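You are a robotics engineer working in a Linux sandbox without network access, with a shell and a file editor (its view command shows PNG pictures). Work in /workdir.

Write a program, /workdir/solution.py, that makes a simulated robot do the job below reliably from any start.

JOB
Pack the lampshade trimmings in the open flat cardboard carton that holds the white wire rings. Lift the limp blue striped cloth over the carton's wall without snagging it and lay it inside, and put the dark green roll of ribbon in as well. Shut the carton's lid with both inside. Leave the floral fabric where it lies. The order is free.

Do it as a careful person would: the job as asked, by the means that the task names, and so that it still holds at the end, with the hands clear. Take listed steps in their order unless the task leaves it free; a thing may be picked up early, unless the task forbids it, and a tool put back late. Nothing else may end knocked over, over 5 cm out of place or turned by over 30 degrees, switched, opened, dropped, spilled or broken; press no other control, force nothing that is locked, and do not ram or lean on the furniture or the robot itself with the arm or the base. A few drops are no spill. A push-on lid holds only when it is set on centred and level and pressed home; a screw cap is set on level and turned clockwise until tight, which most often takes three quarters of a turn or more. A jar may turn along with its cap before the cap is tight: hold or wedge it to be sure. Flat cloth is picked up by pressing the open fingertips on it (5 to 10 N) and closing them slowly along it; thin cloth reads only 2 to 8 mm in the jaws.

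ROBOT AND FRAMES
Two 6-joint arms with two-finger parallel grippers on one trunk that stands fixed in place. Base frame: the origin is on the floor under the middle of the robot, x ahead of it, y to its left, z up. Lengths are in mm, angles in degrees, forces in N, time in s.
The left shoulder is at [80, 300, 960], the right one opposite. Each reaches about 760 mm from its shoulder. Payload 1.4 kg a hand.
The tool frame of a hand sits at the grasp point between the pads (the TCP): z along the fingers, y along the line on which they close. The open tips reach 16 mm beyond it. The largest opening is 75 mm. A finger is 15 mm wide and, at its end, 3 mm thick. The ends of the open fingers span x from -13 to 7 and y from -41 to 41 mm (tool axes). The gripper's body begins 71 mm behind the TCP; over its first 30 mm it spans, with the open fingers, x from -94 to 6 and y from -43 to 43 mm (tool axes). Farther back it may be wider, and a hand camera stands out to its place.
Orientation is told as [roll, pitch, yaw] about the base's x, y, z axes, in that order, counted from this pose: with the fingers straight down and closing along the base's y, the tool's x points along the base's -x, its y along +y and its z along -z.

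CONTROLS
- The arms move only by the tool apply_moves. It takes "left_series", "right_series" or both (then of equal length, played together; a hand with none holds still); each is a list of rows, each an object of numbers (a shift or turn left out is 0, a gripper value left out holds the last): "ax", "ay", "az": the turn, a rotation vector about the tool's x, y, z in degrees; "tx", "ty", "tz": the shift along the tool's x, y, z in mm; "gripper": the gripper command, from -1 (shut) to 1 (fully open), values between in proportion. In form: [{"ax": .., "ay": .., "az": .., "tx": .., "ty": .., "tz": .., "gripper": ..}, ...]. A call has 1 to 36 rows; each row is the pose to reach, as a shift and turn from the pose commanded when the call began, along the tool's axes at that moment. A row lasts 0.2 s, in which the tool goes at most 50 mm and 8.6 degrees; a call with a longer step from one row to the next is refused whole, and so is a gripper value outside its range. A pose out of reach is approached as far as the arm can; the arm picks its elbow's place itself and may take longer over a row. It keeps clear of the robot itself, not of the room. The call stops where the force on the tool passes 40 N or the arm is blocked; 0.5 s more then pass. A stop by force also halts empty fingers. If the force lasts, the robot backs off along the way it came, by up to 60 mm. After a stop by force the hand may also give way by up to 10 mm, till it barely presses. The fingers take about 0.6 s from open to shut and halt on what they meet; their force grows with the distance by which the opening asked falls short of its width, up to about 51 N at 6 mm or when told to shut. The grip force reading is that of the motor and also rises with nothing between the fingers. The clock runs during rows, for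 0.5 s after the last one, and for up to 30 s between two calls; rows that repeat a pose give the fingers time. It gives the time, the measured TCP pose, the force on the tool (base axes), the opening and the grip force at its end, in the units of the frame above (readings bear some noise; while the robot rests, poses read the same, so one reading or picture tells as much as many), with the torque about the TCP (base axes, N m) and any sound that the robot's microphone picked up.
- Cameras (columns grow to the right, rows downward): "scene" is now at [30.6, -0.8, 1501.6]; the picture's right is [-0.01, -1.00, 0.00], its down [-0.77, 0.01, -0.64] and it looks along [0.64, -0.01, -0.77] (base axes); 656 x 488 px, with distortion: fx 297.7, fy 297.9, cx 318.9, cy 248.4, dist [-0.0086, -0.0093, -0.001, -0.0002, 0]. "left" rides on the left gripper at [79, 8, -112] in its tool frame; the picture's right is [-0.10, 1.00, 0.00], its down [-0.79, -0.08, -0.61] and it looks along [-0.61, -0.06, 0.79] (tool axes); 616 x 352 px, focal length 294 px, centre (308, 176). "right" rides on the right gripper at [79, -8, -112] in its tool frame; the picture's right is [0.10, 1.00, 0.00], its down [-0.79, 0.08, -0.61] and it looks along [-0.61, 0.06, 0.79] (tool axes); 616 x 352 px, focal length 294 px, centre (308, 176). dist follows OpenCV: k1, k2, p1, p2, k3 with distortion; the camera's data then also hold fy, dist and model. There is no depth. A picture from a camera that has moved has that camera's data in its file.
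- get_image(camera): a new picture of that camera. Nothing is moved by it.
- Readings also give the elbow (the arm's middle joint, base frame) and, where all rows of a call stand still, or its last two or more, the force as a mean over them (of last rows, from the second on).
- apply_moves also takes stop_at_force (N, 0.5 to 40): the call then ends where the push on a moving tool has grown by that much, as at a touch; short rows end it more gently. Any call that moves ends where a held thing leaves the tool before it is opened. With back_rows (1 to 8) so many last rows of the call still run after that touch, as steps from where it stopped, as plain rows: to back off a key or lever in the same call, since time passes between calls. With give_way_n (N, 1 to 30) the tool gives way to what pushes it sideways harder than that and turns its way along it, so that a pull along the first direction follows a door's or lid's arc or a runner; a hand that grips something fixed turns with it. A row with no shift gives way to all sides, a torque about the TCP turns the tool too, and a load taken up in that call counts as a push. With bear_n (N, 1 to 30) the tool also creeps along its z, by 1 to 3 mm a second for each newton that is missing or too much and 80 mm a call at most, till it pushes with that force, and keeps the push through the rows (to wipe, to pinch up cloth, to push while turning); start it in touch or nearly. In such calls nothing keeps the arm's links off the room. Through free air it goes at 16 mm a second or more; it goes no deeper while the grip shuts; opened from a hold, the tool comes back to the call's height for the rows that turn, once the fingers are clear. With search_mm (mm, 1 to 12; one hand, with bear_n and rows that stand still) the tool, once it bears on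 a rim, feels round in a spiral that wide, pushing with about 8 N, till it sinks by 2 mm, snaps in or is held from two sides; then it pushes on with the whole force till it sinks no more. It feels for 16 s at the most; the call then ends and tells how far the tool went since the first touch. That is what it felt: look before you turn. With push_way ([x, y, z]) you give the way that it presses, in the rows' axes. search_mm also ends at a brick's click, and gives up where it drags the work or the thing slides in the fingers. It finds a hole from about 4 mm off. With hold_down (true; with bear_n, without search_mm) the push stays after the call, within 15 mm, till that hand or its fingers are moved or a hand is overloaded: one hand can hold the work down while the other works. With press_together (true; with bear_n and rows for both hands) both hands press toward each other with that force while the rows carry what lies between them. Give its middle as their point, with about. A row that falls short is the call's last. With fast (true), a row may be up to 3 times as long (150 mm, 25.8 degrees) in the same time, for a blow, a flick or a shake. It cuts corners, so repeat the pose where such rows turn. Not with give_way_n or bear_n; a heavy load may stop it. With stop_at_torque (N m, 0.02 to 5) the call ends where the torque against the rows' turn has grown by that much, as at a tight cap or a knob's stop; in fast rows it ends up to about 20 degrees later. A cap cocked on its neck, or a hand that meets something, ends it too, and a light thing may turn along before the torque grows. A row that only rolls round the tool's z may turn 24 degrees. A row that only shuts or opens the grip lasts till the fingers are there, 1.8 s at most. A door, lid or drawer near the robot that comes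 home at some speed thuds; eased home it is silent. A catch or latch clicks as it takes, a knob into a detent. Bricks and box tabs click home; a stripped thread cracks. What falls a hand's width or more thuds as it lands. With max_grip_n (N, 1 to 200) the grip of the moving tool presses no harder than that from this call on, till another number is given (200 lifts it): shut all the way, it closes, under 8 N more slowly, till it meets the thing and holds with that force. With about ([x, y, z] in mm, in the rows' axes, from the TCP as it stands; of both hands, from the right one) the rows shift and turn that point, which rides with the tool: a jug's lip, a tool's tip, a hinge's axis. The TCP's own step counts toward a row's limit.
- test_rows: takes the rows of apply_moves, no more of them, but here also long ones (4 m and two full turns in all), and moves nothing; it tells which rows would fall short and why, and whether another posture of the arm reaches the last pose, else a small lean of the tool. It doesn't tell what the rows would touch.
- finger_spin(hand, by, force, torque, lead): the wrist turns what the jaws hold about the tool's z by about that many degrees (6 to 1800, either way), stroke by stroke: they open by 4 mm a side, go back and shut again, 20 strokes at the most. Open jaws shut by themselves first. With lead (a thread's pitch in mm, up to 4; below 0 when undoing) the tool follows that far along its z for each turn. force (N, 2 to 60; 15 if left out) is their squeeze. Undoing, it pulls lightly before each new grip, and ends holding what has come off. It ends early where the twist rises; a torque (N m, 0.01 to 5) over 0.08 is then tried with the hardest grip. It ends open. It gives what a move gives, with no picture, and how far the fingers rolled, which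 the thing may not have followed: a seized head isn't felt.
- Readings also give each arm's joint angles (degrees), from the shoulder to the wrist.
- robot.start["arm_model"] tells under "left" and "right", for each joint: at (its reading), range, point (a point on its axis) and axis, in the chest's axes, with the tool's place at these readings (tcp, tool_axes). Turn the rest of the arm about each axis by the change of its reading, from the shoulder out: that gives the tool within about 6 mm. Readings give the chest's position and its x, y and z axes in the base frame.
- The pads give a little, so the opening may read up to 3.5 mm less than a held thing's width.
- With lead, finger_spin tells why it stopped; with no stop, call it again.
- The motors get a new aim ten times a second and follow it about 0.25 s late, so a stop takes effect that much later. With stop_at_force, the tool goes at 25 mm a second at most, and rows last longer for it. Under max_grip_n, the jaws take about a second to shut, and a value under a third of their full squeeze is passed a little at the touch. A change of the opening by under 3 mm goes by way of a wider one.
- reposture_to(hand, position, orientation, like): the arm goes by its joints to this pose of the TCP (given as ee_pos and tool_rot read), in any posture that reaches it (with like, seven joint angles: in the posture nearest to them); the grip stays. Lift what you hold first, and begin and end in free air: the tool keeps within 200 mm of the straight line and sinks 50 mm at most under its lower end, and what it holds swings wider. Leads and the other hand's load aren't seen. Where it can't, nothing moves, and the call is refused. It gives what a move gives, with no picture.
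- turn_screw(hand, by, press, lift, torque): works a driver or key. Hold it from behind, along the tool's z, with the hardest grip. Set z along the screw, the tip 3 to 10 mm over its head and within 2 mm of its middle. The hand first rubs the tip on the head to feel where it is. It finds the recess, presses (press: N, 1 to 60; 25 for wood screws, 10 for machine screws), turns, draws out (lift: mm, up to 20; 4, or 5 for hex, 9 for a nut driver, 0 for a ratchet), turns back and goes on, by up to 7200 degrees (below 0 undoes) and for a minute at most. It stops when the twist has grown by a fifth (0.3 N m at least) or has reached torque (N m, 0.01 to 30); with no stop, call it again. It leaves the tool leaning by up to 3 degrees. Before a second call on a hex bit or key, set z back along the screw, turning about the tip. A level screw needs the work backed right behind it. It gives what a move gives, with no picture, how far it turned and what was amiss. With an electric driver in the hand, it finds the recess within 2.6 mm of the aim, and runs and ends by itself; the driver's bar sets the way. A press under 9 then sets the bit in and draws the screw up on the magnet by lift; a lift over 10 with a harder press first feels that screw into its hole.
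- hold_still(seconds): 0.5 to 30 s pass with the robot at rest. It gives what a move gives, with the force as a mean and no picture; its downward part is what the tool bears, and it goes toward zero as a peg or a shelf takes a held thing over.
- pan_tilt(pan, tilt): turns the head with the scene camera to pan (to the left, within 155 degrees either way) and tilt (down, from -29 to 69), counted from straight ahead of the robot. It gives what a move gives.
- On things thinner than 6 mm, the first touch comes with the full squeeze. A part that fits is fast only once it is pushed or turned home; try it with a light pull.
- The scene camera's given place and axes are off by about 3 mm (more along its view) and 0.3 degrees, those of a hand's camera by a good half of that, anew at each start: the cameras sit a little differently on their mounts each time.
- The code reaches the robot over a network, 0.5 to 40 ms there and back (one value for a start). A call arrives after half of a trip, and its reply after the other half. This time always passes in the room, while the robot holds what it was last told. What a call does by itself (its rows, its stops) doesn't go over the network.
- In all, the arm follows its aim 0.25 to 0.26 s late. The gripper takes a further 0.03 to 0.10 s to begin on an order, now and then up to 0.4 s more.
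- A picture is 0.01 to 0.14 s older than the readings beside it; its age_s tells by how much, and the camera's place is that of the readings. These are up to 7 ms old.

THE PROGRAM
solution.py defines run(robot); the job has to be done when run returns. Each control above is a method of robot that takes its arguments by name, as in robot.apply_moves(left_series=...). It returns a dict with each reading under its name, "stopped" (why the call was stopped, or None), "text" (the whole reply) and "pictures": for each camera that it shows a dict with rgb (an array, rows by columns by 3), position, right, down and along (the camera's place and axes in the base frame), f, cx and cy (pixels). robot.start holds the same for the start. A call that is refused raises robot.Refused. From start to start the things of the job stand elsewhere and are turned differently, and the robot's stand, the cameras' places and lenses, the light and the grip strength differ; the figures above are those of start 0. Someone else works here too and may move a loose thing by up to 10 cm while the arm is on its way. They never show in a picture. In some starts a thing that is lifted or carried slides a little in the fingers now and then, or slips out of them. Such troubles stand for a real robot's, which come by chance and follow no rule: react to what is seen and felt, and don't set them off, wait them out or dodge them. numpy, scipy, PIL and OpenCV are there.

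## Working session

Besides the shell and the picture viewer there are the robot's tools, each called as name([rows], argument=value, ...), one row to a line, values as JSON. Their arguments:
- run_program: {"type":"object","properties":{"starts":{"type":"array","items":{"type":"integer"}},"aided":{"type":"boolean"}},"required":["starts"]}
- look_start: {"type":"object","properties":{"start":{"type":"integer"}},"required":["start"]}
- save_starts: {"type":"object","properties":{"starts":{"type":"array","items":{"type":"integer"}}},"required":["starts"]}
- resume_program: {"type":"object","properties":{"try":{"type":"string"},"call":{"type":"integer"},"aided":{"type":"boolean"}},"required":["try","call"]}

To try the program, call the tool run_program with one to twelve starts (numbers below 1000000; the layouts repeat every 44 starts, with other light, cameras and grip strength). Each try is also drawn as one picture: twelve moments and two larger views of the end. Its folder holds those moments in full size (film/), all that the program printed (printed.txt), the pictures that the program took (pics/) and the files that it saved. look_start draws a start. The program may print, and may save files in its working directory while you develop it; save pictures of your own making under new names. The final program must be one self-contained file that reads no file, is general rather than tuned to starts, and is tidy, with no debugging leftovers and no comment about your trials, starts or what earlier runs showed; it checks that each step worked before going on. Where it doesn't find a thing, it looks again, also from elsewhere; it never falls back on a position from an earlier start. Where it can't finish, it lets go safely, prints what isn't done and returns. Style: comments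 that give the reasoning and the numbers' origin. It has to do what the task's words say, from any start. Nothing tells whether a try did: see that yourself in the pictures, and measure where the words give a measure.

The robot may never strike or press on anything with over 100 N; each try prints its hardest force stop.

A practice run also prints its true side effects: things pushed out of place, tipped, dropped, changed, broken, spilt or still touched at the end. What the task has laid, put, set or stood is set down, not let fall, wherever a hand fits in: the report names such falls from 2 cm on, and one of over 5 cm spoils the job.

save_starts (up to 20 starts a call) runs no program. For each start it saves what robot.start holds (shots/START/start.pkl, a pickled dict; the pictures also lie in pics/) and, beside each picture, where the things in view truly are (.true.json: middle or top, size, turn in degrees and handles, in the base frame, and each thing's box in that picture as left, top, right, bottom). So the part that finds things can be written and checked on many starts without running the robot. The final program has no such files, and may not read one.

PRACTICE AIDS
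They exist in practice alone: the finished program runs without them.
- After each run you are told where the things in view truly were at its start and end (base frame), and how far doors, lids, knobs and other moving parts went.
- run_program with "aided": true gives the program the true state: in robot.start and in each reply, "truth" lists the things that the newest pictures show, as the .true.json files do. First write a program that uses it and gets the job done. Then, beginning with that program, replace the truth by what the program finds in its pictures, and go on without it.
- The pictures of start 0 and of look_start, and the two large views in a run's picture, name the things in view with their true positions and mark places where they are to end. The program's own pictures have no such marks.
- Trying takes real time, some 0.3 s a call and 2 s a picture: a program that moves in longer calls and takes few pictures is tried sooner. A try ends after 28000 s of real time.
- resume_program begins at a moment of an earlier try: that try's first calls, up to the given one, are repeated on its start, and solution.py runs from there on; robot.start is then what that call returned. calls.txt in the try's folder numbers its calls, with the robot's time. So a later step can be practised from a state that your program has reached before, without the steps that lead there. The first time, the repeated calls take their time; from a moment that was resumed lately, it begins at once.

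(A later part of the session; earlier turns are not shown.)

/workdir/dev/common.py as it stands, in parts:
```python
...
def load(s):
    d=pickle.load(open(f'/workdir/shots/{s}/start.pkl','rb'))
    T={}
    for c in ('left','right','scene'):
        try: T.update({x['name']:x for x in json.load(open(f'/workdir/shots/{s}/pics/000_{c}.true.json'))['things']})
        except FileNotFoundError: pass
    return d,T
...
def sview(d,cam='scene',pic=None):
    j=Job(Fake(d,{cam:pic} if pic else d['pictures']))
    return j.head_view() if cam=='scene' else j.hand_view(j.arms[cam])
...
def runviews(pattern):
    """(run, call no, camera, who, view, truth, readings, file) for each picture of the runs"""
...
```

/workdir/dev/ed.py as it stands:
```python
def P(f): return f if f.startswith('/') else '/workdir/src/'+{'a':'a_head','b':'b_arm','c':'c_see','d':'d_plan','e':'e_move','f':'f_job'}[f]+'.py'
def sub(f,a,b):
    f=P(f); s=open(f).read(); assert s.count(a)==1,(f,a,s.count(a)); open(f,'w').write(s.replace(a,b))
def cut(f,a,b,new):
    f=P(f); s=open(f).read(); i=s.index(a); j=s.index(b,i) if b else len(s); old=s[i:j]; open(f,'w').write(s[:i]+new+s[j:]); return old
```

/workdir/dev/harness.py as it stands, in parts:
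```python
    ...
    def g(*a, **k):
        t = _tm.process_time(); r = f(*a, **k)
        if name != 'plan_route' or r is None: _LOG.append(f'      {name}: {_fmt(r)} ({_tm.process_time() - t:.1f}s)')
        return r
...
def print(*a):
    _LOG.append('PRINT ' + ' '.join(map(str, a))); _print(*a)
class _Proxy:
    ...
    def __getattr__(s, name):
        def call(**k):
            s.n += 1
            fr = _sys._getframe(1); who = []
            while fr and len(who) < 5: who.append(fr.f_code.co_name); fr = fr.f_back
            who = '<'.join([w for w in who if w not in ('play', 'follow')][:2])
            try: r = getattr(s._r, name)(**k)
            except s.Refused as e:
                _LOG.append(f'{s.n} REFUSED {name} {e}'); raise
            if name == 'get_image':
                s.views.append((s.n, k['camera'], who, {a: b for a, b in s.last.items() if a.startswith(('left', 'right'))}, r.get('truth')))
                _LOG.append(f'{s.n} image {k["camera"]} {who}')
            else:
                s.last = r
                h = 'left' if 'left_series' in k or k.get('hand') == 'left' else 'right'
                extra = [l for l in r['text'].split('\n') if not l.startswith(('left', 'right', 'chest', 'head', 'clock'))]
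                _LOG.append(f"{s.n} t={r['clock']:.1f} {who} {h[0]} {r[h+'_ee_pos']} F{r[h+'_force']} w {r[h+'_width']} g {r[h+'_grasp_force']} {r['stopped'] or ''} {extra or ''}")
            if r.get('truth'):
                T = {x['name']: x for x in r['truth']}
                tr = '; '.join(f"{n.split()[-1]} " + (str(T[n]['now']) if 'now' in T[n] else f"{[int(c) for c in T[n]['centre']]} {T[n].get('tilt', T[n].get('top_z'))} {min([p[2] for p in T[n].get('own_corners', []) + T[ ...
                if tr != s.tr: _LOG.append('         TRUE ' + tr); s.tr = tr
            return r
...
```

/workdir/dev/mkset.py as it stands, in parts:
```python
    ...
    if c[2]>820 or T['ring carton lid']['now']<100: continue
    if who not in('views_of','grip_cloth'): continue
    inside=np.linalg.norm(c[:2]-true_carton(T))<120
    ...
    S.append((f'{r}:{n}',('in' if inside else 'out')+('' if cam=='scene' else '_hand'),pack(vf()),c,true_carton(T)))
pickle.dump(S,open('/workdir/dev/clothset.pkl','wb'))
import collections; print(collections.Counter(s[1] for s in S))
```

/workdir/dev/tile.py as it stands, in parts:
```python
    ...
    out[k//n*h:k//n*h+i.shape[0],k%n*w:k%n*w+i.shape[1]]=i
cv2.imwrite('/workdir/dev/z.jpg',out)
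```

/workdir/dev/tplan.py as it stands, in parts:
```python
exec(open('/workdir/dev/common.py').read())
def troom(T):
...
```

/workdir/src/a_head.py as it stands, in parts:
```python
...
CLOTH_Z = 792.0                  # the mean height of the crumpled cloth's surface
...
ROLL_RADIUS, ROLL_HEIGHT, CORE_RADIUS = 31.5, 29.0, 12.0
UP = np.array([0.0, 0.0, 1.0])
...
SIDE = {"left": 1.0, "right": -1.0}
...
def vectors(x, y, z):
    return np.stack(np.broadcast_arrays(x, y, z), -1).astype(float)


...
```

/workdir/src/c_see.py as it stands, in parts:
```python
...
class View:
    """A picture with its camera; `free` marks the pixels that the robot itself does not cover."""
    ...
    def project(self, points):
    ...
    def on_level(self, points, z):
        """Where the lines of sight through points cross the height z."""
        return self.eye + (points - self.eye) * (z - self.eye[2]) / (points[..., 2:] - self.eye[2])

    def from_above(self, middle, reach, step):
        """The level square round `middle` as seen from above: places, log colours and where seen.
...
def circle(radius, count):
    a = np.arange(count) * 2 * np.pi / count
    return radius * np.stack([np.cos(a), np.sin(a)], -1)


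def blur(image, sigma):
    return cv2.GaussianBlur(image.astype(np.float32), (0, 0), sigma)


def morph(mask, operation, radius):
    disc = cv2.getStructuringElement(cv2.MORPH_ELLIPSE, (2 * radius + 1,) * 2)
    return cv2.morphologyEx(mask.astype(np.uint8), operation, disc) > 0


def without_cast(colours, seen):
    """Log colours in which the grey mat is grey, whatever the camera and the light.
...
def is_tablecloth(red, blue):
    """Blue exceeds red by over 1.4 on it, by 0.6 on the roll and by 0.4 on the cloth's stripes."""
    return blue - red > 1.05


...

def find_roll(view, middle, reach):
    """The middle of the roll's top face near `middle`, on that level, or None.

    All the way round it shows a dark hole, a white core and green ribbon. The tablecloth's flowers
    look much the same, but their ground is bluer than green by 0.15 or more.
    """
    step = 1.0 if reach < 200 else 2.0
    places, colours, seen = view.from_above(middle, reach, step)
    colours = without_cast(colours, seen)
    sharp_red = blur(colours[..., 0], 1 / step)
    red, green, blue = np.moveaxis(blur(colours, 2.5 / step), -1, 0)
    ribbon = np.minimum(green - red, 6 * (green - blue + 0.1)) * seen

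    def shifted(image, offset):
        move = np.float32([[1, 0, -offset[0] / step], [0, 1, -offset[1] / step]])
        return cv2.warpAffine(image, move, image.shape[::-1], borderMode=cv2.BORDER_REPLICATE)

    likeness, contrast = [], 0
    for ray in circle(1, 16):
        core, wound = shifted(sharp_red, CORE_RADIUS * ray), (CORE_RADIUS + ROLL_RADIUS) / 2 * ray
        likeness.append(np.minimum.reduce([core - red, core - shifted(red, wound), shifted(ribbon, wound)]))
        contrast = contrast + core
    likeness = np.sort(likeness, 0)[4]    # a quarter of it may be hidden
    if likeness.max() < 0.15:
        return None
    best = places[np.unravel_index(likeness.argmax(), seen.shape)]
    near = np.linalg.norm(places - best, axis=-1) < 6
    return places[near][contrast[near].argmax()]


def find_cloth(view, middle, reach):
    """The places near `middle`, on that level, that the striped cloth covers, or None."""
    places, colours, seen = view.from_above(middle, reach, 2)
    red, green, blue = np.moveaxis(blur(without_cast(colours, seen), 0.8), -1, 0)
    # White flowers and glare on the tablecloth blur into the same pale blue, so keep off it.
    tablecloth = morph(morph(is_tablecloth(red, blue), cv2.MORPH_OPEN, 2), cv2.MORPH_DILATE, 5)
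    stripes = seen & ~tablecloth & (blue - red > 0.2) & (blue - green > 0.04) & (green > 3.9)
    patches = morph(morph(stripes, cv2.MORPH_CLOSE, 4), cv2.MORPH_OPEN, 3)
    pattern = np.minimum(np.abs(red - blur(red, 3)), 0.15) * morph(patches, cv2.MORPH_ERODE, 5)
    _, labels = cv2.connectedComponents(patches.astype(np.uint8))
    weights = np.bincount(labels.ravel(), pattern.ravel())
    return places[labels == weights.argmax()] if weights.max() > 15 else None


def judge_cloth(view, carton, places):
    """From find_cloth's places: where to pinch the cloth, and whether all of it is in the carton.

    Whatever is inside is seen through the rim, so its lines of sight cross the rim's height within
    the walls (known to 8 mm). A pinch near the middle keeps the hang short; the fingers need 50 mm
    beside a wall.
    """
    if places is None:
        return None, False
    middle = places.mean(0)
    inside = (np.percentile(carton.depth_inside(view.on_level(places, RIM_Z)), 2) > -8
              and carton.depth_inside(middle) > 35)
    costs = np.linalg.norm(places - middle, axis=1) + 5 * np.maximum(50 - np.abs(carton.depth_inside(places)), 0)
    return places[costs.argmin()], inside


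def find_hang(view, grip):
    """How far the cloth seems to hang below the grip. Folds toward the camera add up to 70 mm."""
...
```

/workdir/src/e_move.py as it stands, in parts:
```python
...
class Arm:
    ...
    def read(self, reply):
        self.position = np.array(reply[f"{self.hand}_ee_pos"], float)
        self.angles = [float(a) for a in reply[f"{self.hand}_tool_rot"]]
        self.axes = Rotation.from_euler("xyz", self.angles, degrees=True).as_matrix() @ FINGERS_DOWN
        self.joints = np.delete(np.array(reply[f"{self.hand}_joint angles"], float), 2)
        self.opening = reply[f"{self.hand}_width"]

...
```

```bash
cd /workdir && cat dev/tplan.py; cd dev && python3 - <<'E'
from ed import *
sub('c','''def morph(mask''','''def shifted(image, offset):
    """What an image shows `offset` (rows, columns) away from each pixel."""
    move = np.float32([[1, 0, -offset[1]], [0, 1, -offset[0]]])
    return cv2.warpAffine(image.astype(np.float32), move, image.shape[1::-1], borderMode=cv2.BORDER_REPLICATE)


def morph(mask''')
cut('c','''
    def shifted(image, offset):''','''    likeness, contrast''','')
sub('c','for ray in circle(1, 16):\n        core','for ray in circle(1 / step, 16):\n        core')
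cut('c','def find_cloth(','def judge_cloth','''def find_cloth(view, middle, reach):
    """The places near `middle`, on that level, that the striped cloth covers, or None.

    Light thrown back by the card turns its blue to grey, so it is told by its pattern: light lines
    some 21 mm apart, each between two bands that are darker by 0.3 and bluer by 0.25. Blur and
    folds leave a quarter of these contrasts. Nearly black pixels have no hue to go by.
    """
    places, colours, seen = view.from_above(middle, reach, 2)
    colours, seen = blur(without_cast(colours, seen), 0.6), morph(seen, cv2.MORPH_ERODE, 3)
    lines = repeated = np.zeros_like(seen)
    for along in circle(1, 16)[:8]:
        across = np.array([-along[1], along[0]])
        line, found = np.mean([shifted(colours, k * along) for k in np.linspace(-3, 3, 5)], 0), seen
        for band in (shifted(line, 4.5 * across), shifted(line, -4.5 * across)):
            (red, green, blue), (r, g, b) = np.moveaxis([band, line - band], -1, 1)
            found = (found & (g > 0.08) & (r - b > 0.05) & (b > 0.3 * g) & (b < g + 0.02) & (green > 3.8)
                     & (blue - red > 0.08) & (blue - green > -0.05) & ~is_tablecloth(red, blue))
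        wide = morph(found, cv2.MORPH_DILATE, 2)
        lines = lines | found
        repeated = repeated | found & (sum(shifted(wide, k * across) for k in (-12, -9, 9, 12)) > 0)
    patches = morph(morph(morph(lines, cv2.MORPH_CLOSE, 8), cv2.MORPH_OPEN, 3), cv2.MORPH_DILATE, 3)
    _, labels = cv2.connectedComponents(patches.astype(np.uint8))
    weights = np.bincount(labels.ravel(), (repeated & patches).ravel())
    # The cloth has 150 such pixels or more, other things have under 50.
    return places[labels == weights.argmax()] if weights.max() > 70 else None


''')
E
cat > t3.py <<'E'
exec(open('/workdir/dev/common.py').read())
src=open('/workdir/src/c_see.py').read(); i=src.index('def find_cloth'); j=src.index('def judge_cloth')
exec(src[i:j].replace('    return places[labels','    globals().update(W=np.sort(weights)[::-1])\n    return places[labels'))
S=pickle.load(open('/workdir/dev/clothset.pkl','rb'))
def mk(d):
    v=View.__new__(View); v.__dict__.update(d); v.rgb=v.rgb.astype(np.float32); v.free=v.free.astype(np.float32); return v
R=[]
for name,kind,d,c,_ in S:
    v=mk(d); c=c.copy(); c[2]=CLOTH_Z
    mid,reach=(c,190) if 'hand' in kind else (vectors(450,0,CLOTH_Z),450)
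    p=find_cloth(v,mid,reach)
    places,col,seen=v.from_above(c,110,2)
    im=(np.exp(col)-12).clip(0,255)*seen[...,None]
    if p is not None:
        m=np.zeros(seen.shape,np.uint8); ij=((p-places[0,0])[:,:2]/2+.01).round().astype(int); ij=ij[((ij>=0)&(ij<111)).all(1)]; m[ij[:,0],ij[:,1]]=1
        im[morph(m,cv2.MORPH_GRADIENT,1)&(m>0)]=[255,0,0]
    im=np.ascontiguousarray(im[::-1,::-1,::-1].astype(np.uint8)); cv2.putText(im,name,(2,12),0,.35,(0,255,255))
    R.append((name,kind,W[0],W[1] if len(W)>1 else 0,None if p is None else (p.mean(0)-c)[:2],im))
print('lowest',[(r[0],int(r[2])) for r in sorted(R,key=lambda r:r[2])[:8]])
print('second',[(r[0],int(r[3])) for r in sorted(R,key=lambda r:-r[3])[:8]])
for k in sorted({r[1] for r in R}):
    e=np.array([r[4] for r in R if r[1]==k and r[4] is not None]); print(k,len(e),e.mean(0).round(),np.sort(np.linalg.norm(e,axis=1))[-5:].round())
tiles=[r[5] for r in R if r[1]!='start' or int(r[0][1:])%3==0][-72:]
while len(tiles)%12: tiles.append(tiles[0]*0)
cv2.imwrite('/workdir/dev/z.jpg',np.vstack([np.hstack(tiles[i:i+12]) for i in range(0,len(tiles),12)]),[1,95])
E
python3 t3.py
```

```text
exec(open('/workdir/dev/common.py').read())
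def troom(T):
    t=T['ring carton']; m=np.array(T['wool pressing mat']['centre']); 
    u,v=unit(np.array([1.,1,0])),unit(np.array([1.,-1,0]))
    c=Carton(*t['centre'][:2],t['yaw'],105.)
    cs=c.to_base(grid((-125,125),(-135,135),(0,)))
    return Room(c,((u,u@m+575),(v,max(v@m+625,(cs@v).max()+10))))
def lean(s): return np.degrees(np.arccos(-s.axes[-1][2,2]))
def route(room,h,a,b,op,load=()):
    w=plan_route(room,h,a,b,op,load)
    if w is None: return 'XX'
    c,r=arm_spheres(h,w,op); return '%2.0f'%min(99,(room.distance(h,c)-r).min())
if __name__=='__main__':
  for s in map(int,sys.argv[1:]):
    d,T=load(s); room=troom(T); t0=time.time(); out=f'{s:2d} y{room.carton.yaw:4.0f} back'
    j=Job(Fake(d,d['pictures'])); j.room=room
    for h,a in j.arms.items():
        p,R=tool_pose(h,PARKED[h]); mid=vectors(240,a.position[1],935)
        P=np.vstack([np.linspace(a.position,mid,12),np.linspace(mid,p,6)])
        q,sl=joints(h,P,np.repeat(a.axes[None],18,0)); c,r=arm_spheres(h,q,0); g=(room.distance(h,c)-r)[:,:-5].min(1)
        out+=f' {min(g[0],99):.0f}/{min(g.min(),99):.0f}/{sl.min():.0f}'
    for th,n in ((ROLL,'ribbon roll'),(CLOTH,'striped rag')):
        pl=np.array([*T[n]['centre'][:2],MAT_Z]); out+=' |'
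        try: a,b=j.choose_strokes(th,pl)
        except Trouble: out+=' NONE'; continue
        h=a.hand; e=Stroke(h,*approach(a.positions,a.axes),0).entry()
        out+=f' {h[0]} {a.cost:2.0f}/{lean(a):2.0f} {b.cost:2.0f}/{lean(b):2.0f}'+(' RELAY' if room.carton.depth_inside(b.positions[-1])<0 else '')
        out+=' r '+' '.join([route(room,h,PARKED[h],e,75),route(room,h,a.entry(),b.entry(),63 if th is ROLL else 5,th.load),route(room,h,b.entry(),PARKED[h],th.release)])
        if th is ROLL: j.roll_place=b.positions[-1]
    c=vectors(room.carton.x,room.carton.y,MAT_Z)
    out+=f' | hid {share_hidden(room.carton,c,j.head_place):.1f} '+' '.join(f'{min(999,plan_look(room,h,c).cost):.0f}' for h in SIDE)
    for r,end in ((room,40),(replace(room,carton=replace(room.carton,lid=42.)),0)):
        p=min((plan_lid_push(r,h,end) for h in SIDE),key=lambda s:s.cost)
        out+=f' | {p.hand[0]} {p.cost:.0f} r '+route(r,p.hand,PARKED[p.hand],p.entry(),0)+' '+route(replace(r,sweep=r.carton.lid-end),p.hand,p.entry(),PARKED[p.hand],0)
    print(out,flush=True)
lowest [('009/28:42', 0), ('s6', 20), ('010/79:110', 93), ('s40', 110), ('009/33:95', 221), ('010/50:59', 240), ('009/33:112', 263), ('009/28:83', 271)]
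second [('010/79:8', 48), ('s0', 42), ('s20', 29), ('009/0:60', 26), ('s2', 22), ('s30', 20), ('s14', 13), ('s22', 13)]
in 8 [-19.  -7.] [27. 28. 31. 33. 39.]
in_hand 3 [-36.  -4.] [15. 38. 66.]
out 14 [1. 6.] [11. 12. 15. 15. 26.]
out_hand 14 [1. 0.] [16. 20. 25. 27. 41.]
start 47 [0. 8.] [16. 16. 17. 22. 23.]
```

View /workdir/dev/z.jpg

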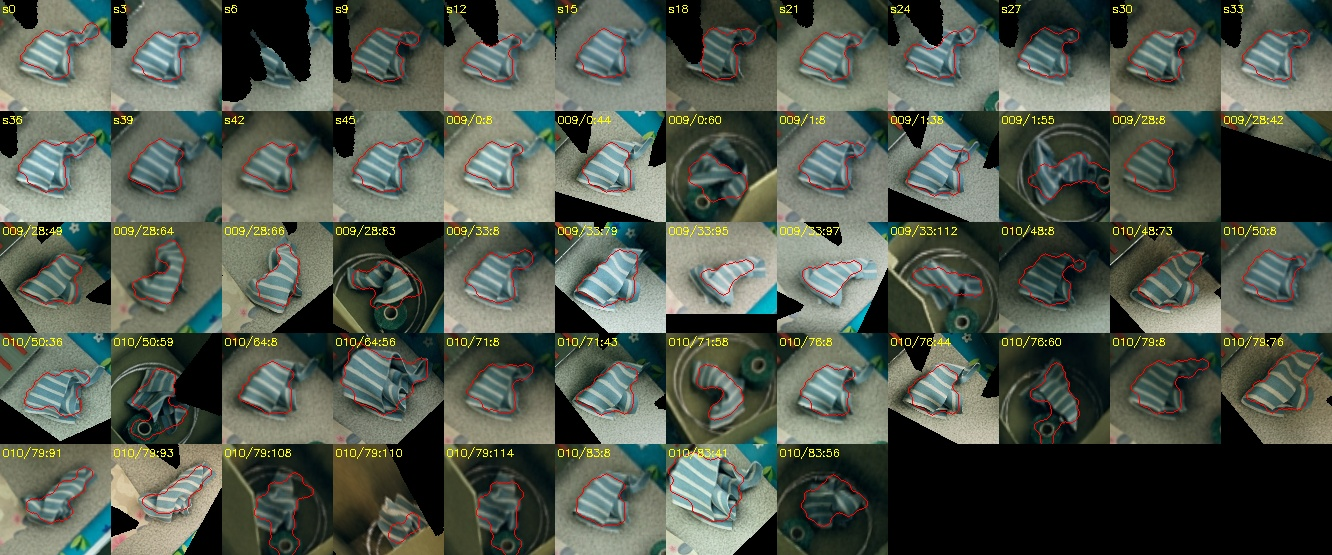

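```bash
cd /workdir/dev && cat > t4.py <<'E'
exec(open('/workdir/dev/common.py').read())
tiles=[]
for r,n,cam,who,vf,T,rd,f in runviews(sys.argv[1]):
    if cam=='scene' and who=='pick_up':
        v=vf(); t=T['striped rag']
        h=min(SIDE,key=lambda h:np.linalg.norm(np.array(rd[h+'_ee_pos'])-t['centre'])); g=np.array(rd[h+'_ee_pos'])
        low=min(p[2] for p in t.get('own_corners',[])+t.get('corners',[]))
        p=find_cloth(v,g-80*UP,220)
        print(r,n,h,'true',round(g[2]-low),'size',t.get('size'),'est',round(find_hang(v,g)),None if p is None else len(p))
        im=v.rgb.copy()*(0.6+0.4*v.free[...,None])
        if p is not None:
            m=np.zeros(v.free.shape,np.uint8); ij=v.project(p).round().astype(int); m[ij[:,1].clip(0,487),ij[:,0].clip(0,655)]=1
            m=morph(m,cv2.MORPH_CLOSE,1); im[morph(m,cv2.MORPH_GRADIENT,1)&~m]=[255,0,0]
        c=v.project(g-50*UP); im=cv2.getRectSubPix(im.astype(np.uint8),(110,110),tuple(c)); im=cv2.resize(im[:,:,::-1],(220,220),interpolation=cv2.INTER_CUBIC); cv2.putText(im,f'{r} {n}',(2,12),0,.4,(0,255,255)); tiles.append(im)
while len(tiles)%6: tiles.append(tiles[0]*0)
cv2.imwrite('/workdir/dev/z.jpg',np.vstack([np.hstack(tiles[i:i+6]) for i in range(0,len(tiles),6)]),[1,95])
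E
python3 t4.py '0[01][09]*'
```

```text
009/0 51 left true 113 size None est 147 1172
009/1 46 left true 98 size None est 71 549
009/28 55 left true 113 size None est 91 645
009/28 73 right true 94 size None est 126 887
009/33 86 left true 96 size None est 0 None
009/33 103 right true 62 size None est 0 None
010/50 49 left true 128 size None est 24 623
010/71 49 left true 100 size None est 113 572
010/76 51 left true 72 size None est 141 1745
010/79 82 left true 118 size None est 0 None
010/79 99 right true 109 size None est 0 None
010/83 47 right true 129 size None est 127 1368
```

View /workdir/dev/z.jpg

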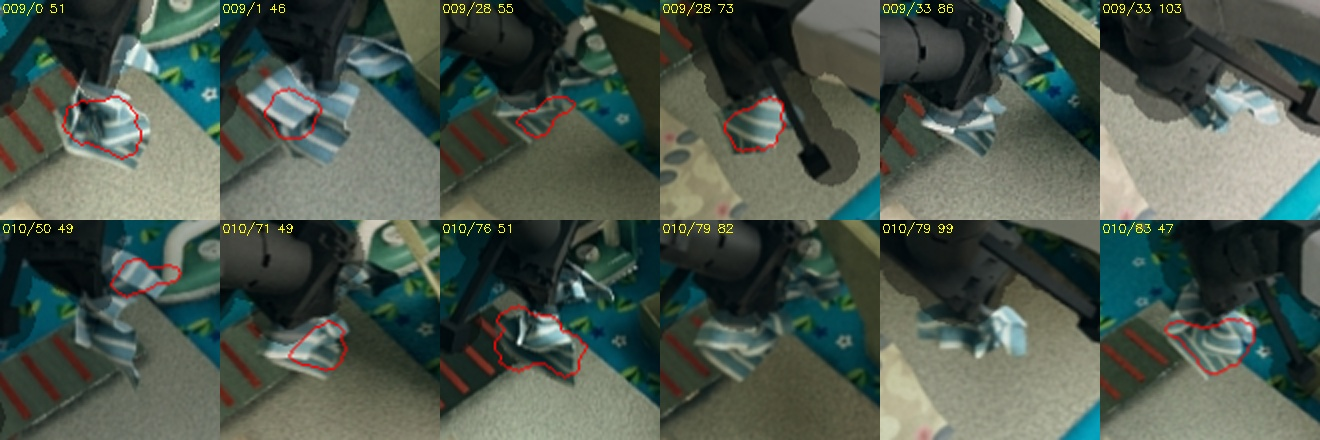

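```bash
cd /workdir/dev && cat > t5.py <<'E'
exec(open('/workdir/dev/common.py').read())
src=open('/workdir/src/c_see.py').read(); i=src.index('def find_roll'); j=src.index('def judge_cloth')
exec(src[i:j].replace('    if likeness.max()','    globals().update(L=likeness,PL=places)\n    if likeness.max()').replace('    return places[labels','    globals().update(W=weights,LB=labels,PC=places)\n    return places[labels'))
def views():
    if 's' in sys.argv[2:]:
      for s in range(48):
        d,T=load(s)
        for cam in ('scene','left','right'): yield f's{s}{cam[0]}',sview(d,cam),T
    for r,n,cam,who,vf,T,rd,f in runviews(sys.argv[1]):
        if who in('views_of','locate','hand_views'): yield f'{r}:{n}{cam[0]}',vf(),T
A=[];B=[]
def crop(v,p,name):
    im=cv2.getRectSubPix(v.rgb.astype(np.uint8),(70,70),tuple(v.project(p))); im=cv2.resize(im[:,:,::-1],(140,140),interpolation=cv2.INTER_CUBIC); cv2.putText(im,name,(2,12),0,.4,(0,255,255)); return im
for name,v,T in views():
    if 'ribbon roll' in T:
        c=np.array(T['ribbon roll']['centre'],float)+[0,0,14]; c=v.on_level(c,801)
        find_roll(v,vectors(450,0,801),450); far=np.linalg.norm(PL-c,axis=-1)>60
        A.append((name,L[~far].max() if (~far).any() else 0,L[far].max(),crop(v,PL[far][L[far].argmax()],name)))
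    if 'striped rag' in T:
        c=np.array(T['striped rag']['centre'],float)
        find_cloth(v,vectors(450,0,CLOTH_Z),450); near=np.unique(LB[np.linalg.norm(PC-c,axis=-1)<70]); w=W.copy(); w[near]=0
        B.append((name,W[near].max(),w.max(),crop(v,PC[LB==w.argmax()].mean(0),name)))
tiles=[]
for X in (A,B):
    print('false',[(x[0],round(float(x[2]),2)) for x in sorted(X,key=lambda x:-x[2])[:9]])
    print('true (runs)',[(x[0],round(float(x[1]),2)) for x in sorted([x for x in X if x[0][0]!='s'],key=lambda x:x[1])[:12]])
    tiles.append(np.hstack([x[3] for x in sorted(X,key=lambda x:-x[2])[:9]]))
cv2.imwrite('/workdir/dev/z.jpg',np.vstack(tiles),[1,95])
E
python3 t5.py '0[01][09]*' s
```

```text
false [('010/83:8s', 0.21), ('010/83:37s', 0.21), ('010/64:96s', 0.21), ('010/76:60s', 0.2), ('010/64:66s', 0.19), ('010/64:72s', 0.17), ('010/64:52s', 0.17), ('010/64:60s', 0.17), ('010/64:8s', 0.17)]
true (runs) [('010/50:59l', -0.02), ('009/28:46s', -0.0), ('009/28:64s', 0.0), ('010/50:40s', 0.02), ('010/79:108s', 0.22), ('010/79:71s', 0.22), ('010/79:73s', 0.23), ('010/79:91s', 0.24), ('010/79:114s', 0.27), ('009/1:55s', 0.37), ('010/79:40s', 0.51), ('009/1:34s', 0.56)]
false [('010/79:8s', 48.0), ('s24r', 46.0), ('010/79:32s', 45.0), ('010/79:14s', 44.0), ('009/28:42r', 43.0), ('s0s', 42.0), ('010/79:40s', 42.0), ('s3r', 39.0), ('010/79:26s', 39.0)]
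true (runs) [('009/28:42r', 0.0), ('009/33:95s', 221.0), ('010/50:59l', 256.0), ('009/33:112s', 263.0), ('010/71:58s', 280.0), ('009/28:83r', 281.0), ('009/0:60s', 300.0), ('010/79:91s', 320.0), ('009/1:55s', 347.0), ('010/79:108s', 354.0), ('009/28:64s', 361.0), ('010/79:114s', 367.0)]
```

View /workdir/dev/z.jpg

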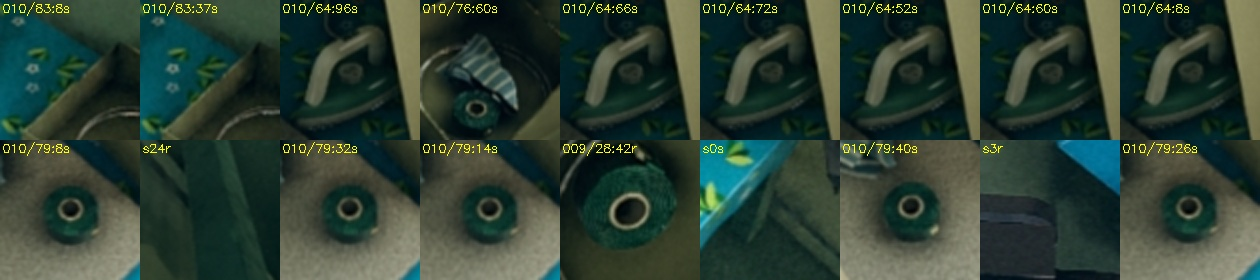

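```bash
cd /workdir/dev && cat > t6.py <<'E'
exec(open('/workdir/dev/common.py').read())
def terms(view,middle,reach):
    step = 1.0 if reach < 200 else 2.0
    places, colours, seen = view.from_above(middle, reach, step)
    colours = without_cast(colours, seen)
    sharp = blur(colours, 1 / step); sr=sharp[...,0]
    red, green, blue = np.moveaxis(blur(colours, 2.5 / step), -1, 0)
    out=[]
    for ray in circle(1/step, 16):
        core, wound = shifted(sharp, CORE_RADIUS * ray), (CORE_RADIUS + ROLL_RADIUS) / 2 * ray
        out.append([core[...,0] - red, core[...,0] - shifted(red, wound), shifted((green-red)*seen, wound), shifted((green-blue), wound), core[...,2]-shifted(blue,wound), core[...,2]-blue])
    return places,np.array(out)
def views():
    for s in range(0,48,2):
        d,T=load(s)
        for cam in ('scene','left'): yield f's{s}{cam[0]}',sview(d,cam),T,False
    seen=set()
    for r,n,cam,who,vf,T,rd,f in runviews('0[01][09]*'):
        key=(r,cam,who,tuple((np.array(T['ribbon roll']['centre'])//30).tolist()),tuple((np.array(T['striped rag']['centre'])//50).tolist()),rd[cam+'_ee_pos'][2]//40 if cam!='scene' else 0)
        if who in('views_of','roll_top') and key not in seen: seen.add(key); yield f'{r}:{n}{cam[0]}',vf(),T,who=='roll_top'
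D=[]
for name,v,T,close in views():
    c=np.array(T['ribbon roll']['centre'],float)+[0,0,14]; c=v.on_level(c,801)
    P,O=terms(v,*((c,130) if close else (vectors(450,0,801),450)))
    L=np.sort(np.minimum.reduce([O[:,0],O[:,1],O[:,2],6*(O[:,3]+.15)]),0)[4]
    far=np.linalg.norm(P-c,axis=-1)>50
    keep=L>0.08
    D.append((name,close,O[:,:,keep&~far],O[:,:,keep&far]))
pickle.dump(D,open('rollset.pkl','wb'))
E
python3 t6.py; cat > t7.py <<'E'
import pickle,numpy as np
D=pickle.load(open('rollset.pkl','rb'))
def ev(f,k=4):
    def sc(O): return np.sort(np.minimum.reduce(f(*np.moveaxis(O,1,0))),0)[k] if O.shape[2] else np.zeros(1)
    t=sorted((round(float(sc(a).max()),2),n) for n,c,a,b in D if a.shape[2]); fl=sorted(((round(float(sc(b).max()),2),n) for n,c,a,b in D),reverse=True)
    print('true',t[:9]); print('   false',fl[:6])
R=[]
for n,c,a,b in D:
    if a.shape[2]:
        i=np.sort(np.minimum(a[:,0],a[:,1]),0)[4].argmax(); R.append(np.sort(a[:,:,i],0)[4])
print(np.percentile(R,[0,3,10,50,100],axis=0).round(2))
ev(lambda h,w,gr,gb,bw,bh:[h,w,gr,6*(gb+.1)])
ev(lambda h,w,gr,gb,bw,bh:[h,w,1.5*gr,6*(gb+.15),bw,bh])
ev(lambda h,w,gr,gb,bw,bh:[h,w,1.5*gr,8*(gb+.14),1.5*bw])
ev(lambda h,w,gr,gb,bw,bh:[bh,w,1.5*gr,8*(gb+.14),1.5*bw])
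ev(lambda h,w,gr,gb,bw,bh:[bh,h,1.5*gr,8*(gb+.14),1.5*bw])
ev(lambda h,w,gr,gb,bw,bh:[bh,h,w,1.5*gr,8*(gb+.14)])
E
python3 t7.py
```

```text
[[ 0.19  0.6   0.25 -0.11  0.08  0.24]
 [ 0.3   0.65  0.37 -0.07  0.18  0.36]
 [ 0.63  0.77  0.46 -0.    0.25  0.61]
 [ 1.22  1.    0.68  0.05  0.36  1.07]
 [ 2.17  1.47  0.91  0.1   0.55  1.68]]
true [(-0.04, '010/50:59l'), (0.19, '010/48:16r'), (0.21, '010/48:10r'), (0.22, '010/48:12r'), (0.22, '010/79:108s'), (0.22, '010/79:71s'), (0.24, '010/79:91s'), (0.29, '010/48:40r'), (0.35, '009/33:19l')]
   false [(0.21, '010/83:8s'), (0.21, '010/83:37s'), (0.2, '010/76:60s'), (0.17, '010/64:8s'), (0.17, '010/64:52s'), (0.16, 's40s')]
true [(0.08, '010/48:40r'), (0.09, 's6l'), (0.18, '010/83:37s'), (0.19, '010/48:16r'), (0.21, '010/48:10r'), (0.22, '010/48:12r'), (0.22, '010/50:59l'), (0.22, '010/83:56s'), (0.23, '010/48:8s')]
   false [(0.15, 's40s'), (0.15, '010/64:8s'), (0.15, '010/64:52s'), (0.14, '010/83:56s'), (0.14, '010/76:60s'), (0.14, '010/64:20s')]
true [(0.08, '010/48:40r'), (0.14, 's6l'), (0.19, '010/48:16r'), (0.21, '010/48:10r'), (0.21, '010/50:59l'), (0.22, '010/48:12r'), (0.27, '010/83:37s'), (0.33, '010/83:56s'), (0.34, '010/48:8s')]
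   false [(0.25, '010/83:56s'), (0.22, '010/76:60s'), (0.2, 's40s'), (0.19, '010/48:32s'), (0.18, '010/48:8s'), (0.18, '010/48:69s')]
true [(0.13, '010/48:40r'), (0.14, 's6l'), (0.21, '010/50:59l'), (0.24, '010/48:16r'), (0.27, '010/83:37s'), (0.28, '010/48:12r'), (0.32, '010/48:10r'), (0.33, '010/83:56s'), (0.34, '010/48:8s')]
   false [(0.2, 's40s'), (0.17, '010/76:8s'), (0.17, '010/76:40s'), (0.17, '010/64:52s'), (0.16, '010/64:8s'), (0.16, '010/64:20s')]
true [(0.08, '010/48:40r'), (0.14, 's6l'), (0.19, '010/48:16r'), (0.21, '010/48:10r'), (0.21, '010/50:59l'), (0.22, '010/48:12r'), (0.27, '010/83:37s'), (0.33, '010/83:56s'), (0.34, '010/48:8s')]
   false [(0.23, 's40s'), (0.17, '010/64:52s'), (0.16, '010/64:8s'), (0.16, '010/64:20s'), (0.15, 's42l'), (0.14, '010/83:56s')]
true [(0.19, '010/48:16r'), (0.21, '010/48:10r'), (0.22, '010/48:12r'), (0.23, '010/50:59l'), (0.29, '010/48:40r'), (0.36, '009/28:16r'), (0.43, '010/79:36r'), (0.45, '010/83:14r'), (0.47, '010/48:36r')]
   false [(0.25, 's10s'), (0.22, 's40s'), (0.2, '010/83:56s'), (0.2, '010/83:37s'), (0.17, '010/64:52s'), (0.16, 's46s')]
```

```bash
cd /workdir/dev && sed -i '/^ev(/d' t7.py && cat >> t7.py <<'E'
ev(lambda h,w,gr,gb,bw,bh:[3*h,w,2*gr,10*(gb+.15)])
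ev(lambda h,w,gr,gb,bw,bh:[3*bh,w,2*gr,10*(gb+.15)])
ev(lambda h,w,gr,gb,bw,bh:[3*bh,w,2*gr,10*(gb+.15),4*bw+.2])
ev(lambda h,w,gr,gb,bw,bh:[3*bh,w,2*gr,10*(gb+.15),10*(.2-gb)])
ev(lambda h,w,gr,gb,bw,bh:[3*bh,3*h,w,2*gr,10*(gb+.15),10*(.2-gb)])
ev(lambda h,w,gr,gb,bw,bh:[3*bh,3*h,w,2*gr,10*(gb+.15),10*(.2-gb)],3)
ev(lambda h,w,gr,gb,bw,bh:[3*bh,3*h,w,2*gr,10*(gb+.15),10*(.2-gb)],2)
ev(lambda h,w,gr,gb,bw,bh:[3*h,w,2*gr,10*(gb+.15),10*(.2-gb)],2)
E
python3 t7.py | tail -16 | cut -c1-200
```

```text
true [(0.39, '010/48:40r'), (0.39, '010/50:59l'), (0.56, '010/48:16r'), (0.6, '009/33:19l'), (0.61, '009/33:21l'), (0.62, '010/83:37s'), (0.63, 's6l'), (0.64, '010/48:10r'), (0.65, '009/33:23l')]
   false [(0.4, '010/83:56s'), (0.4, '010/64:52s'), (0.39, '010/76:60s'), (0.38, 's40s'), (0.37, '010/83:8s'), (0.37, '010/64:8s')]
true [(0.39, '010/50:59l'), (0.6, '009/33:19l'), (0.61, '009/33:21l'), (0.62, '010/83:37s'), (0.63, 's6l'), (0.65, '009/33:23l'), (0.66, '010/48:40r'), (0.67, '010/83:56s'), (0.68, 's12s')]
   false [(0.49, '010/83:56s'), (0.47, '010/64:8s'), (0.46, '010/64:52s'), (0.44, '010/76:8s'), (0.44, '010/76:40s'), (0.43, '010/76:60s')]
true [(0.39, '010/50:59l'), (0.53, '010/48:40r'), (0.54, '010/83:37s'), (0.57, 's6l'), (0.58, '009/33:23l'), (0.6, '009/33:19l'), (0.61, '009/33:21l'), (0.67, '010/83:56s'), (0.68, 's12s')]
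   false [(0.47, '010/64:8s'), (0.46, '010/64:52s'), (0.44, '010/76:8s'), (0.44, '010/76:40s'), (0.43, '010/76:60s'), (0.41, '010/64:20s')]
true [(0.39, '010/50:59l'), (0.6, '009/33:19l'), (0.61, '009/33:21l'), (0.62, '010/83:37s'), (0.63, 's6l'), (0.65, '009/33:23l'), (0.65, '010/83:56s'), (0.66, '010/48:40r'), (0.68, 's12s')]
   false [(0.47, '010/64:8s'), (0.46, '010/64:52s'), (0.44, '010/76:8s'), (0.44, '010/76:40s'), (0.43, '010/76:60s'), (0.42, '010/83:37s')]
true [(0.39, '010/48:40r'), (0.39, '010/50:59l'), (0.56, '010/48:16r'), (0.6, '009/33:19l'), (0.61, '009/33:21l'), (0.62, '010/83:37s'), (0.63, 's6l'), (0.64, '010/48:10r'), (0.65, '009/33:23l')]
   false [(0.39, '010/64:52s'), (0.38, 's40s'), (0.37, '010/83:8s'), (0.37, '010/83:56s'), (0.37, '010/76:60s'), (0.37, '010/64:8s')]
true [(0.23, '010/50:59l'), (0.36, '010/83:37s'), (0.38, '010/48:40r'), (0.38, 's6l'), (0.51, '010/48:16r'), (0.52, '009/33:19l'), (0.52, '010/83:56s'), (0.55, '009/33:23l'), (0.56, '009/33:21l')]
   false [(0.34, '010/64:52s'), (0.33, '010/83:56s'), (0.32, '010/64:8s'), (0.31, '010/76:60s'), (0.31, '010/64:20s'), (0.28, '010/76:40s')]
true [(0.0, 's12s'), (0.08, '010/50:59l'), (0.25, '010/83:37s'), (0.31, '010/48:40r'), (0.36, 's6l'), (0.41, '010/83:56s'), (0.43, '009/33:21l'), (0.44, '010/48:16r'), (0.49, '009/33:19l')]
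   false [(0.27, '010/76:40s'), (0.26, '010/76:8s'), (0.26, '010/64:52s'), (0.26, '010/64:20s'), (0.25, '010/64:8s'), (0.24, '010/76:60s')]
true [(0.0, 's12s'), (0.08, '010/50:59l'), (0.25, '010/83:37s'), (0.31, '010/48:40r'), (0.36, 's6l'), (0.41, '010/83:56s'), (0.43, '009/33:21l'), (0.44, '010/48:16r'), (0.49, '009/33:19l')]
   false [(0.34, '010/64:52s'), (0.32, '010/83:56s'), (0.31, '010/64:20s'), (0.27, '010/76:40s'), (0.27, '010/64:8s'), (0.26, '010/76:8s')]
```

```bash
cd /workdir/dev && python3 - <<'E'
s=open('t6.py').read()
s=s.replace("core[...,2]-blue])","core[...,2]-blue, shifted(green-red,26*ray), shifted(red,40*ray)-shifted(red,wound), core[...,1]-core[...,0], core[...,1]-core[...,2], shifted(red,26*ray)-shifted(red,18*ray), green-red, shifted(blue-green,40*ray)-shifted(blue-green,wound)])").replace("keep=L>0.08","keep=L>0.06")
open('t6.py','w').write(s)
E
python3 t6.py; cat > t7.py <<'E'
import pickle,numpy as np
np.set_printoptions(linewidth=200,suppress=True)
D=pickle.load(open('rollset.pkl','rb'))
f=lambda h,w,gr,gb,bw,bh,*_:[3*bh,w,2*gr,10*(gb+.15)]
def sc(O): return np.sort(np.minimum.reduce(f(*np.moveaxis(O,1,0))),0)[4] if O.shape[2] else np.zeros(1)
R=[np.median(a[:,:,sc(a).argmax()],0) for n,c,a,b in D if a.shape[2]]
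print('h w gr gb bw bh gr26 outer coreGR coreGB r26-r18 holeGR outBG'); print(np.percentile(R,[0,3,50,97,100],axis=0).round(2))
for s,n,b in sorted(((sc(b).max(),n,b) for n,c,a,b in D),key=lambda x:-x[0])[:12]: print(np.median(b[:,:,sc(b).argmax()],0).round(2),n,round(float(s),2))
E
python3 t7.py
```

```text
h w gr gb bw bh gr26 outer coreGR coreGB r26-r18 holeGR outBG
[[ 0.22  0.73  0.43 -0.08  0.17  0.29  0.37 -1.16 -0.05 -0.04 -0.49 -0.04 -0.16]
 [ 0.35  0.84  0.53 -0.05  0.32  0.48  0.49 -0.52 -0.04 -0.01 -0.38 -0.02 -0.09]
 [ 1.27  1.12  0.76  0.07  0.47  1.11  0.73  0.86  0.04  0.04 -0.15  0.12  0.06]
 [ 2.16  1.5   0.93  0.11  0.6   1.52  0.92  1.42  0.15  0.09 -0.    0.35  0.16]
 [ 2.41  1.65  0.99  0.11  0.73  1.73  0.96  1.8   0.27  0.16  0.15  0.4   0.31]]
[ 0.42  1.06  1.55  0.02 -0.1   0.77  1.68 -0.28  0.73  0.37 -0.38  0.89  0.2 ] 010/83:56s 0.49
[ 0.21  0.84  0.53  0.02  0.48  0.18  0.55  0.33  0.19  0.06 -0.44  0.23 -0.01] 010/64:8s 0.47
[ 0.19  0.83  0.53  0.02  0.49  0.2   0.55  0.34  0.19  0.04 -0.45  0.22 -0.01] 010/64:52s 0.46
[ 0.16  1.13  0.37  0.08  0.81  0.17  0.49  0.16  0.03  0.01 -0.81  0.03  0.01] 010/76:8s 0.44
[ 0.16  1.13  0.39  0.08  0.8   0.18  0.5   0.18  0.04  0.02 -0.83  0.04  0.01] 010/76:40s 0.44
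[ 0.17  1.13  0.36  0.08  0.8   0.18  0.49  0.18  0.04  0.01 -0.82  0.04  0.01] 010/76:60s 0.43
[ 0.68  0.86  1.41 -0.02 -0.2   0.77  1.69 -0.08  0.71  0.37 -0.16  1.04  0.1 ] 010/83:37s 0.42
[ 0.2   0.83  0.53  0.02  0.48  0.19  0.56  0.29  0.19  0.04 -0.43  0.23 -0.01] 010/64:20s 0.41
[ 0.22  1.08  0.65 -0.01  0.46  0.17  0.8  -0.06  0.14  0.09 -0.7   0.16 -0.02] s40s 0.38
[ 0.4   1.04  1.64 -0.07 -0.18  0.89  1.8   0.12  0.75  0.29 -0.12  0.81  0.01] 010/83:8s 0.37
[ 0.14  0.98  0.35  0.08  0.8   0.16  0.45  0.03  0.04 -0.01 -0.7   0.03  0.  ] s44s 0.34
[ 0.14  0.81  0.51  0.06  0.42  0.14  0.72  0.14  0.13  0.08 -0.58  0.14  0.01] s10s 0.32
```

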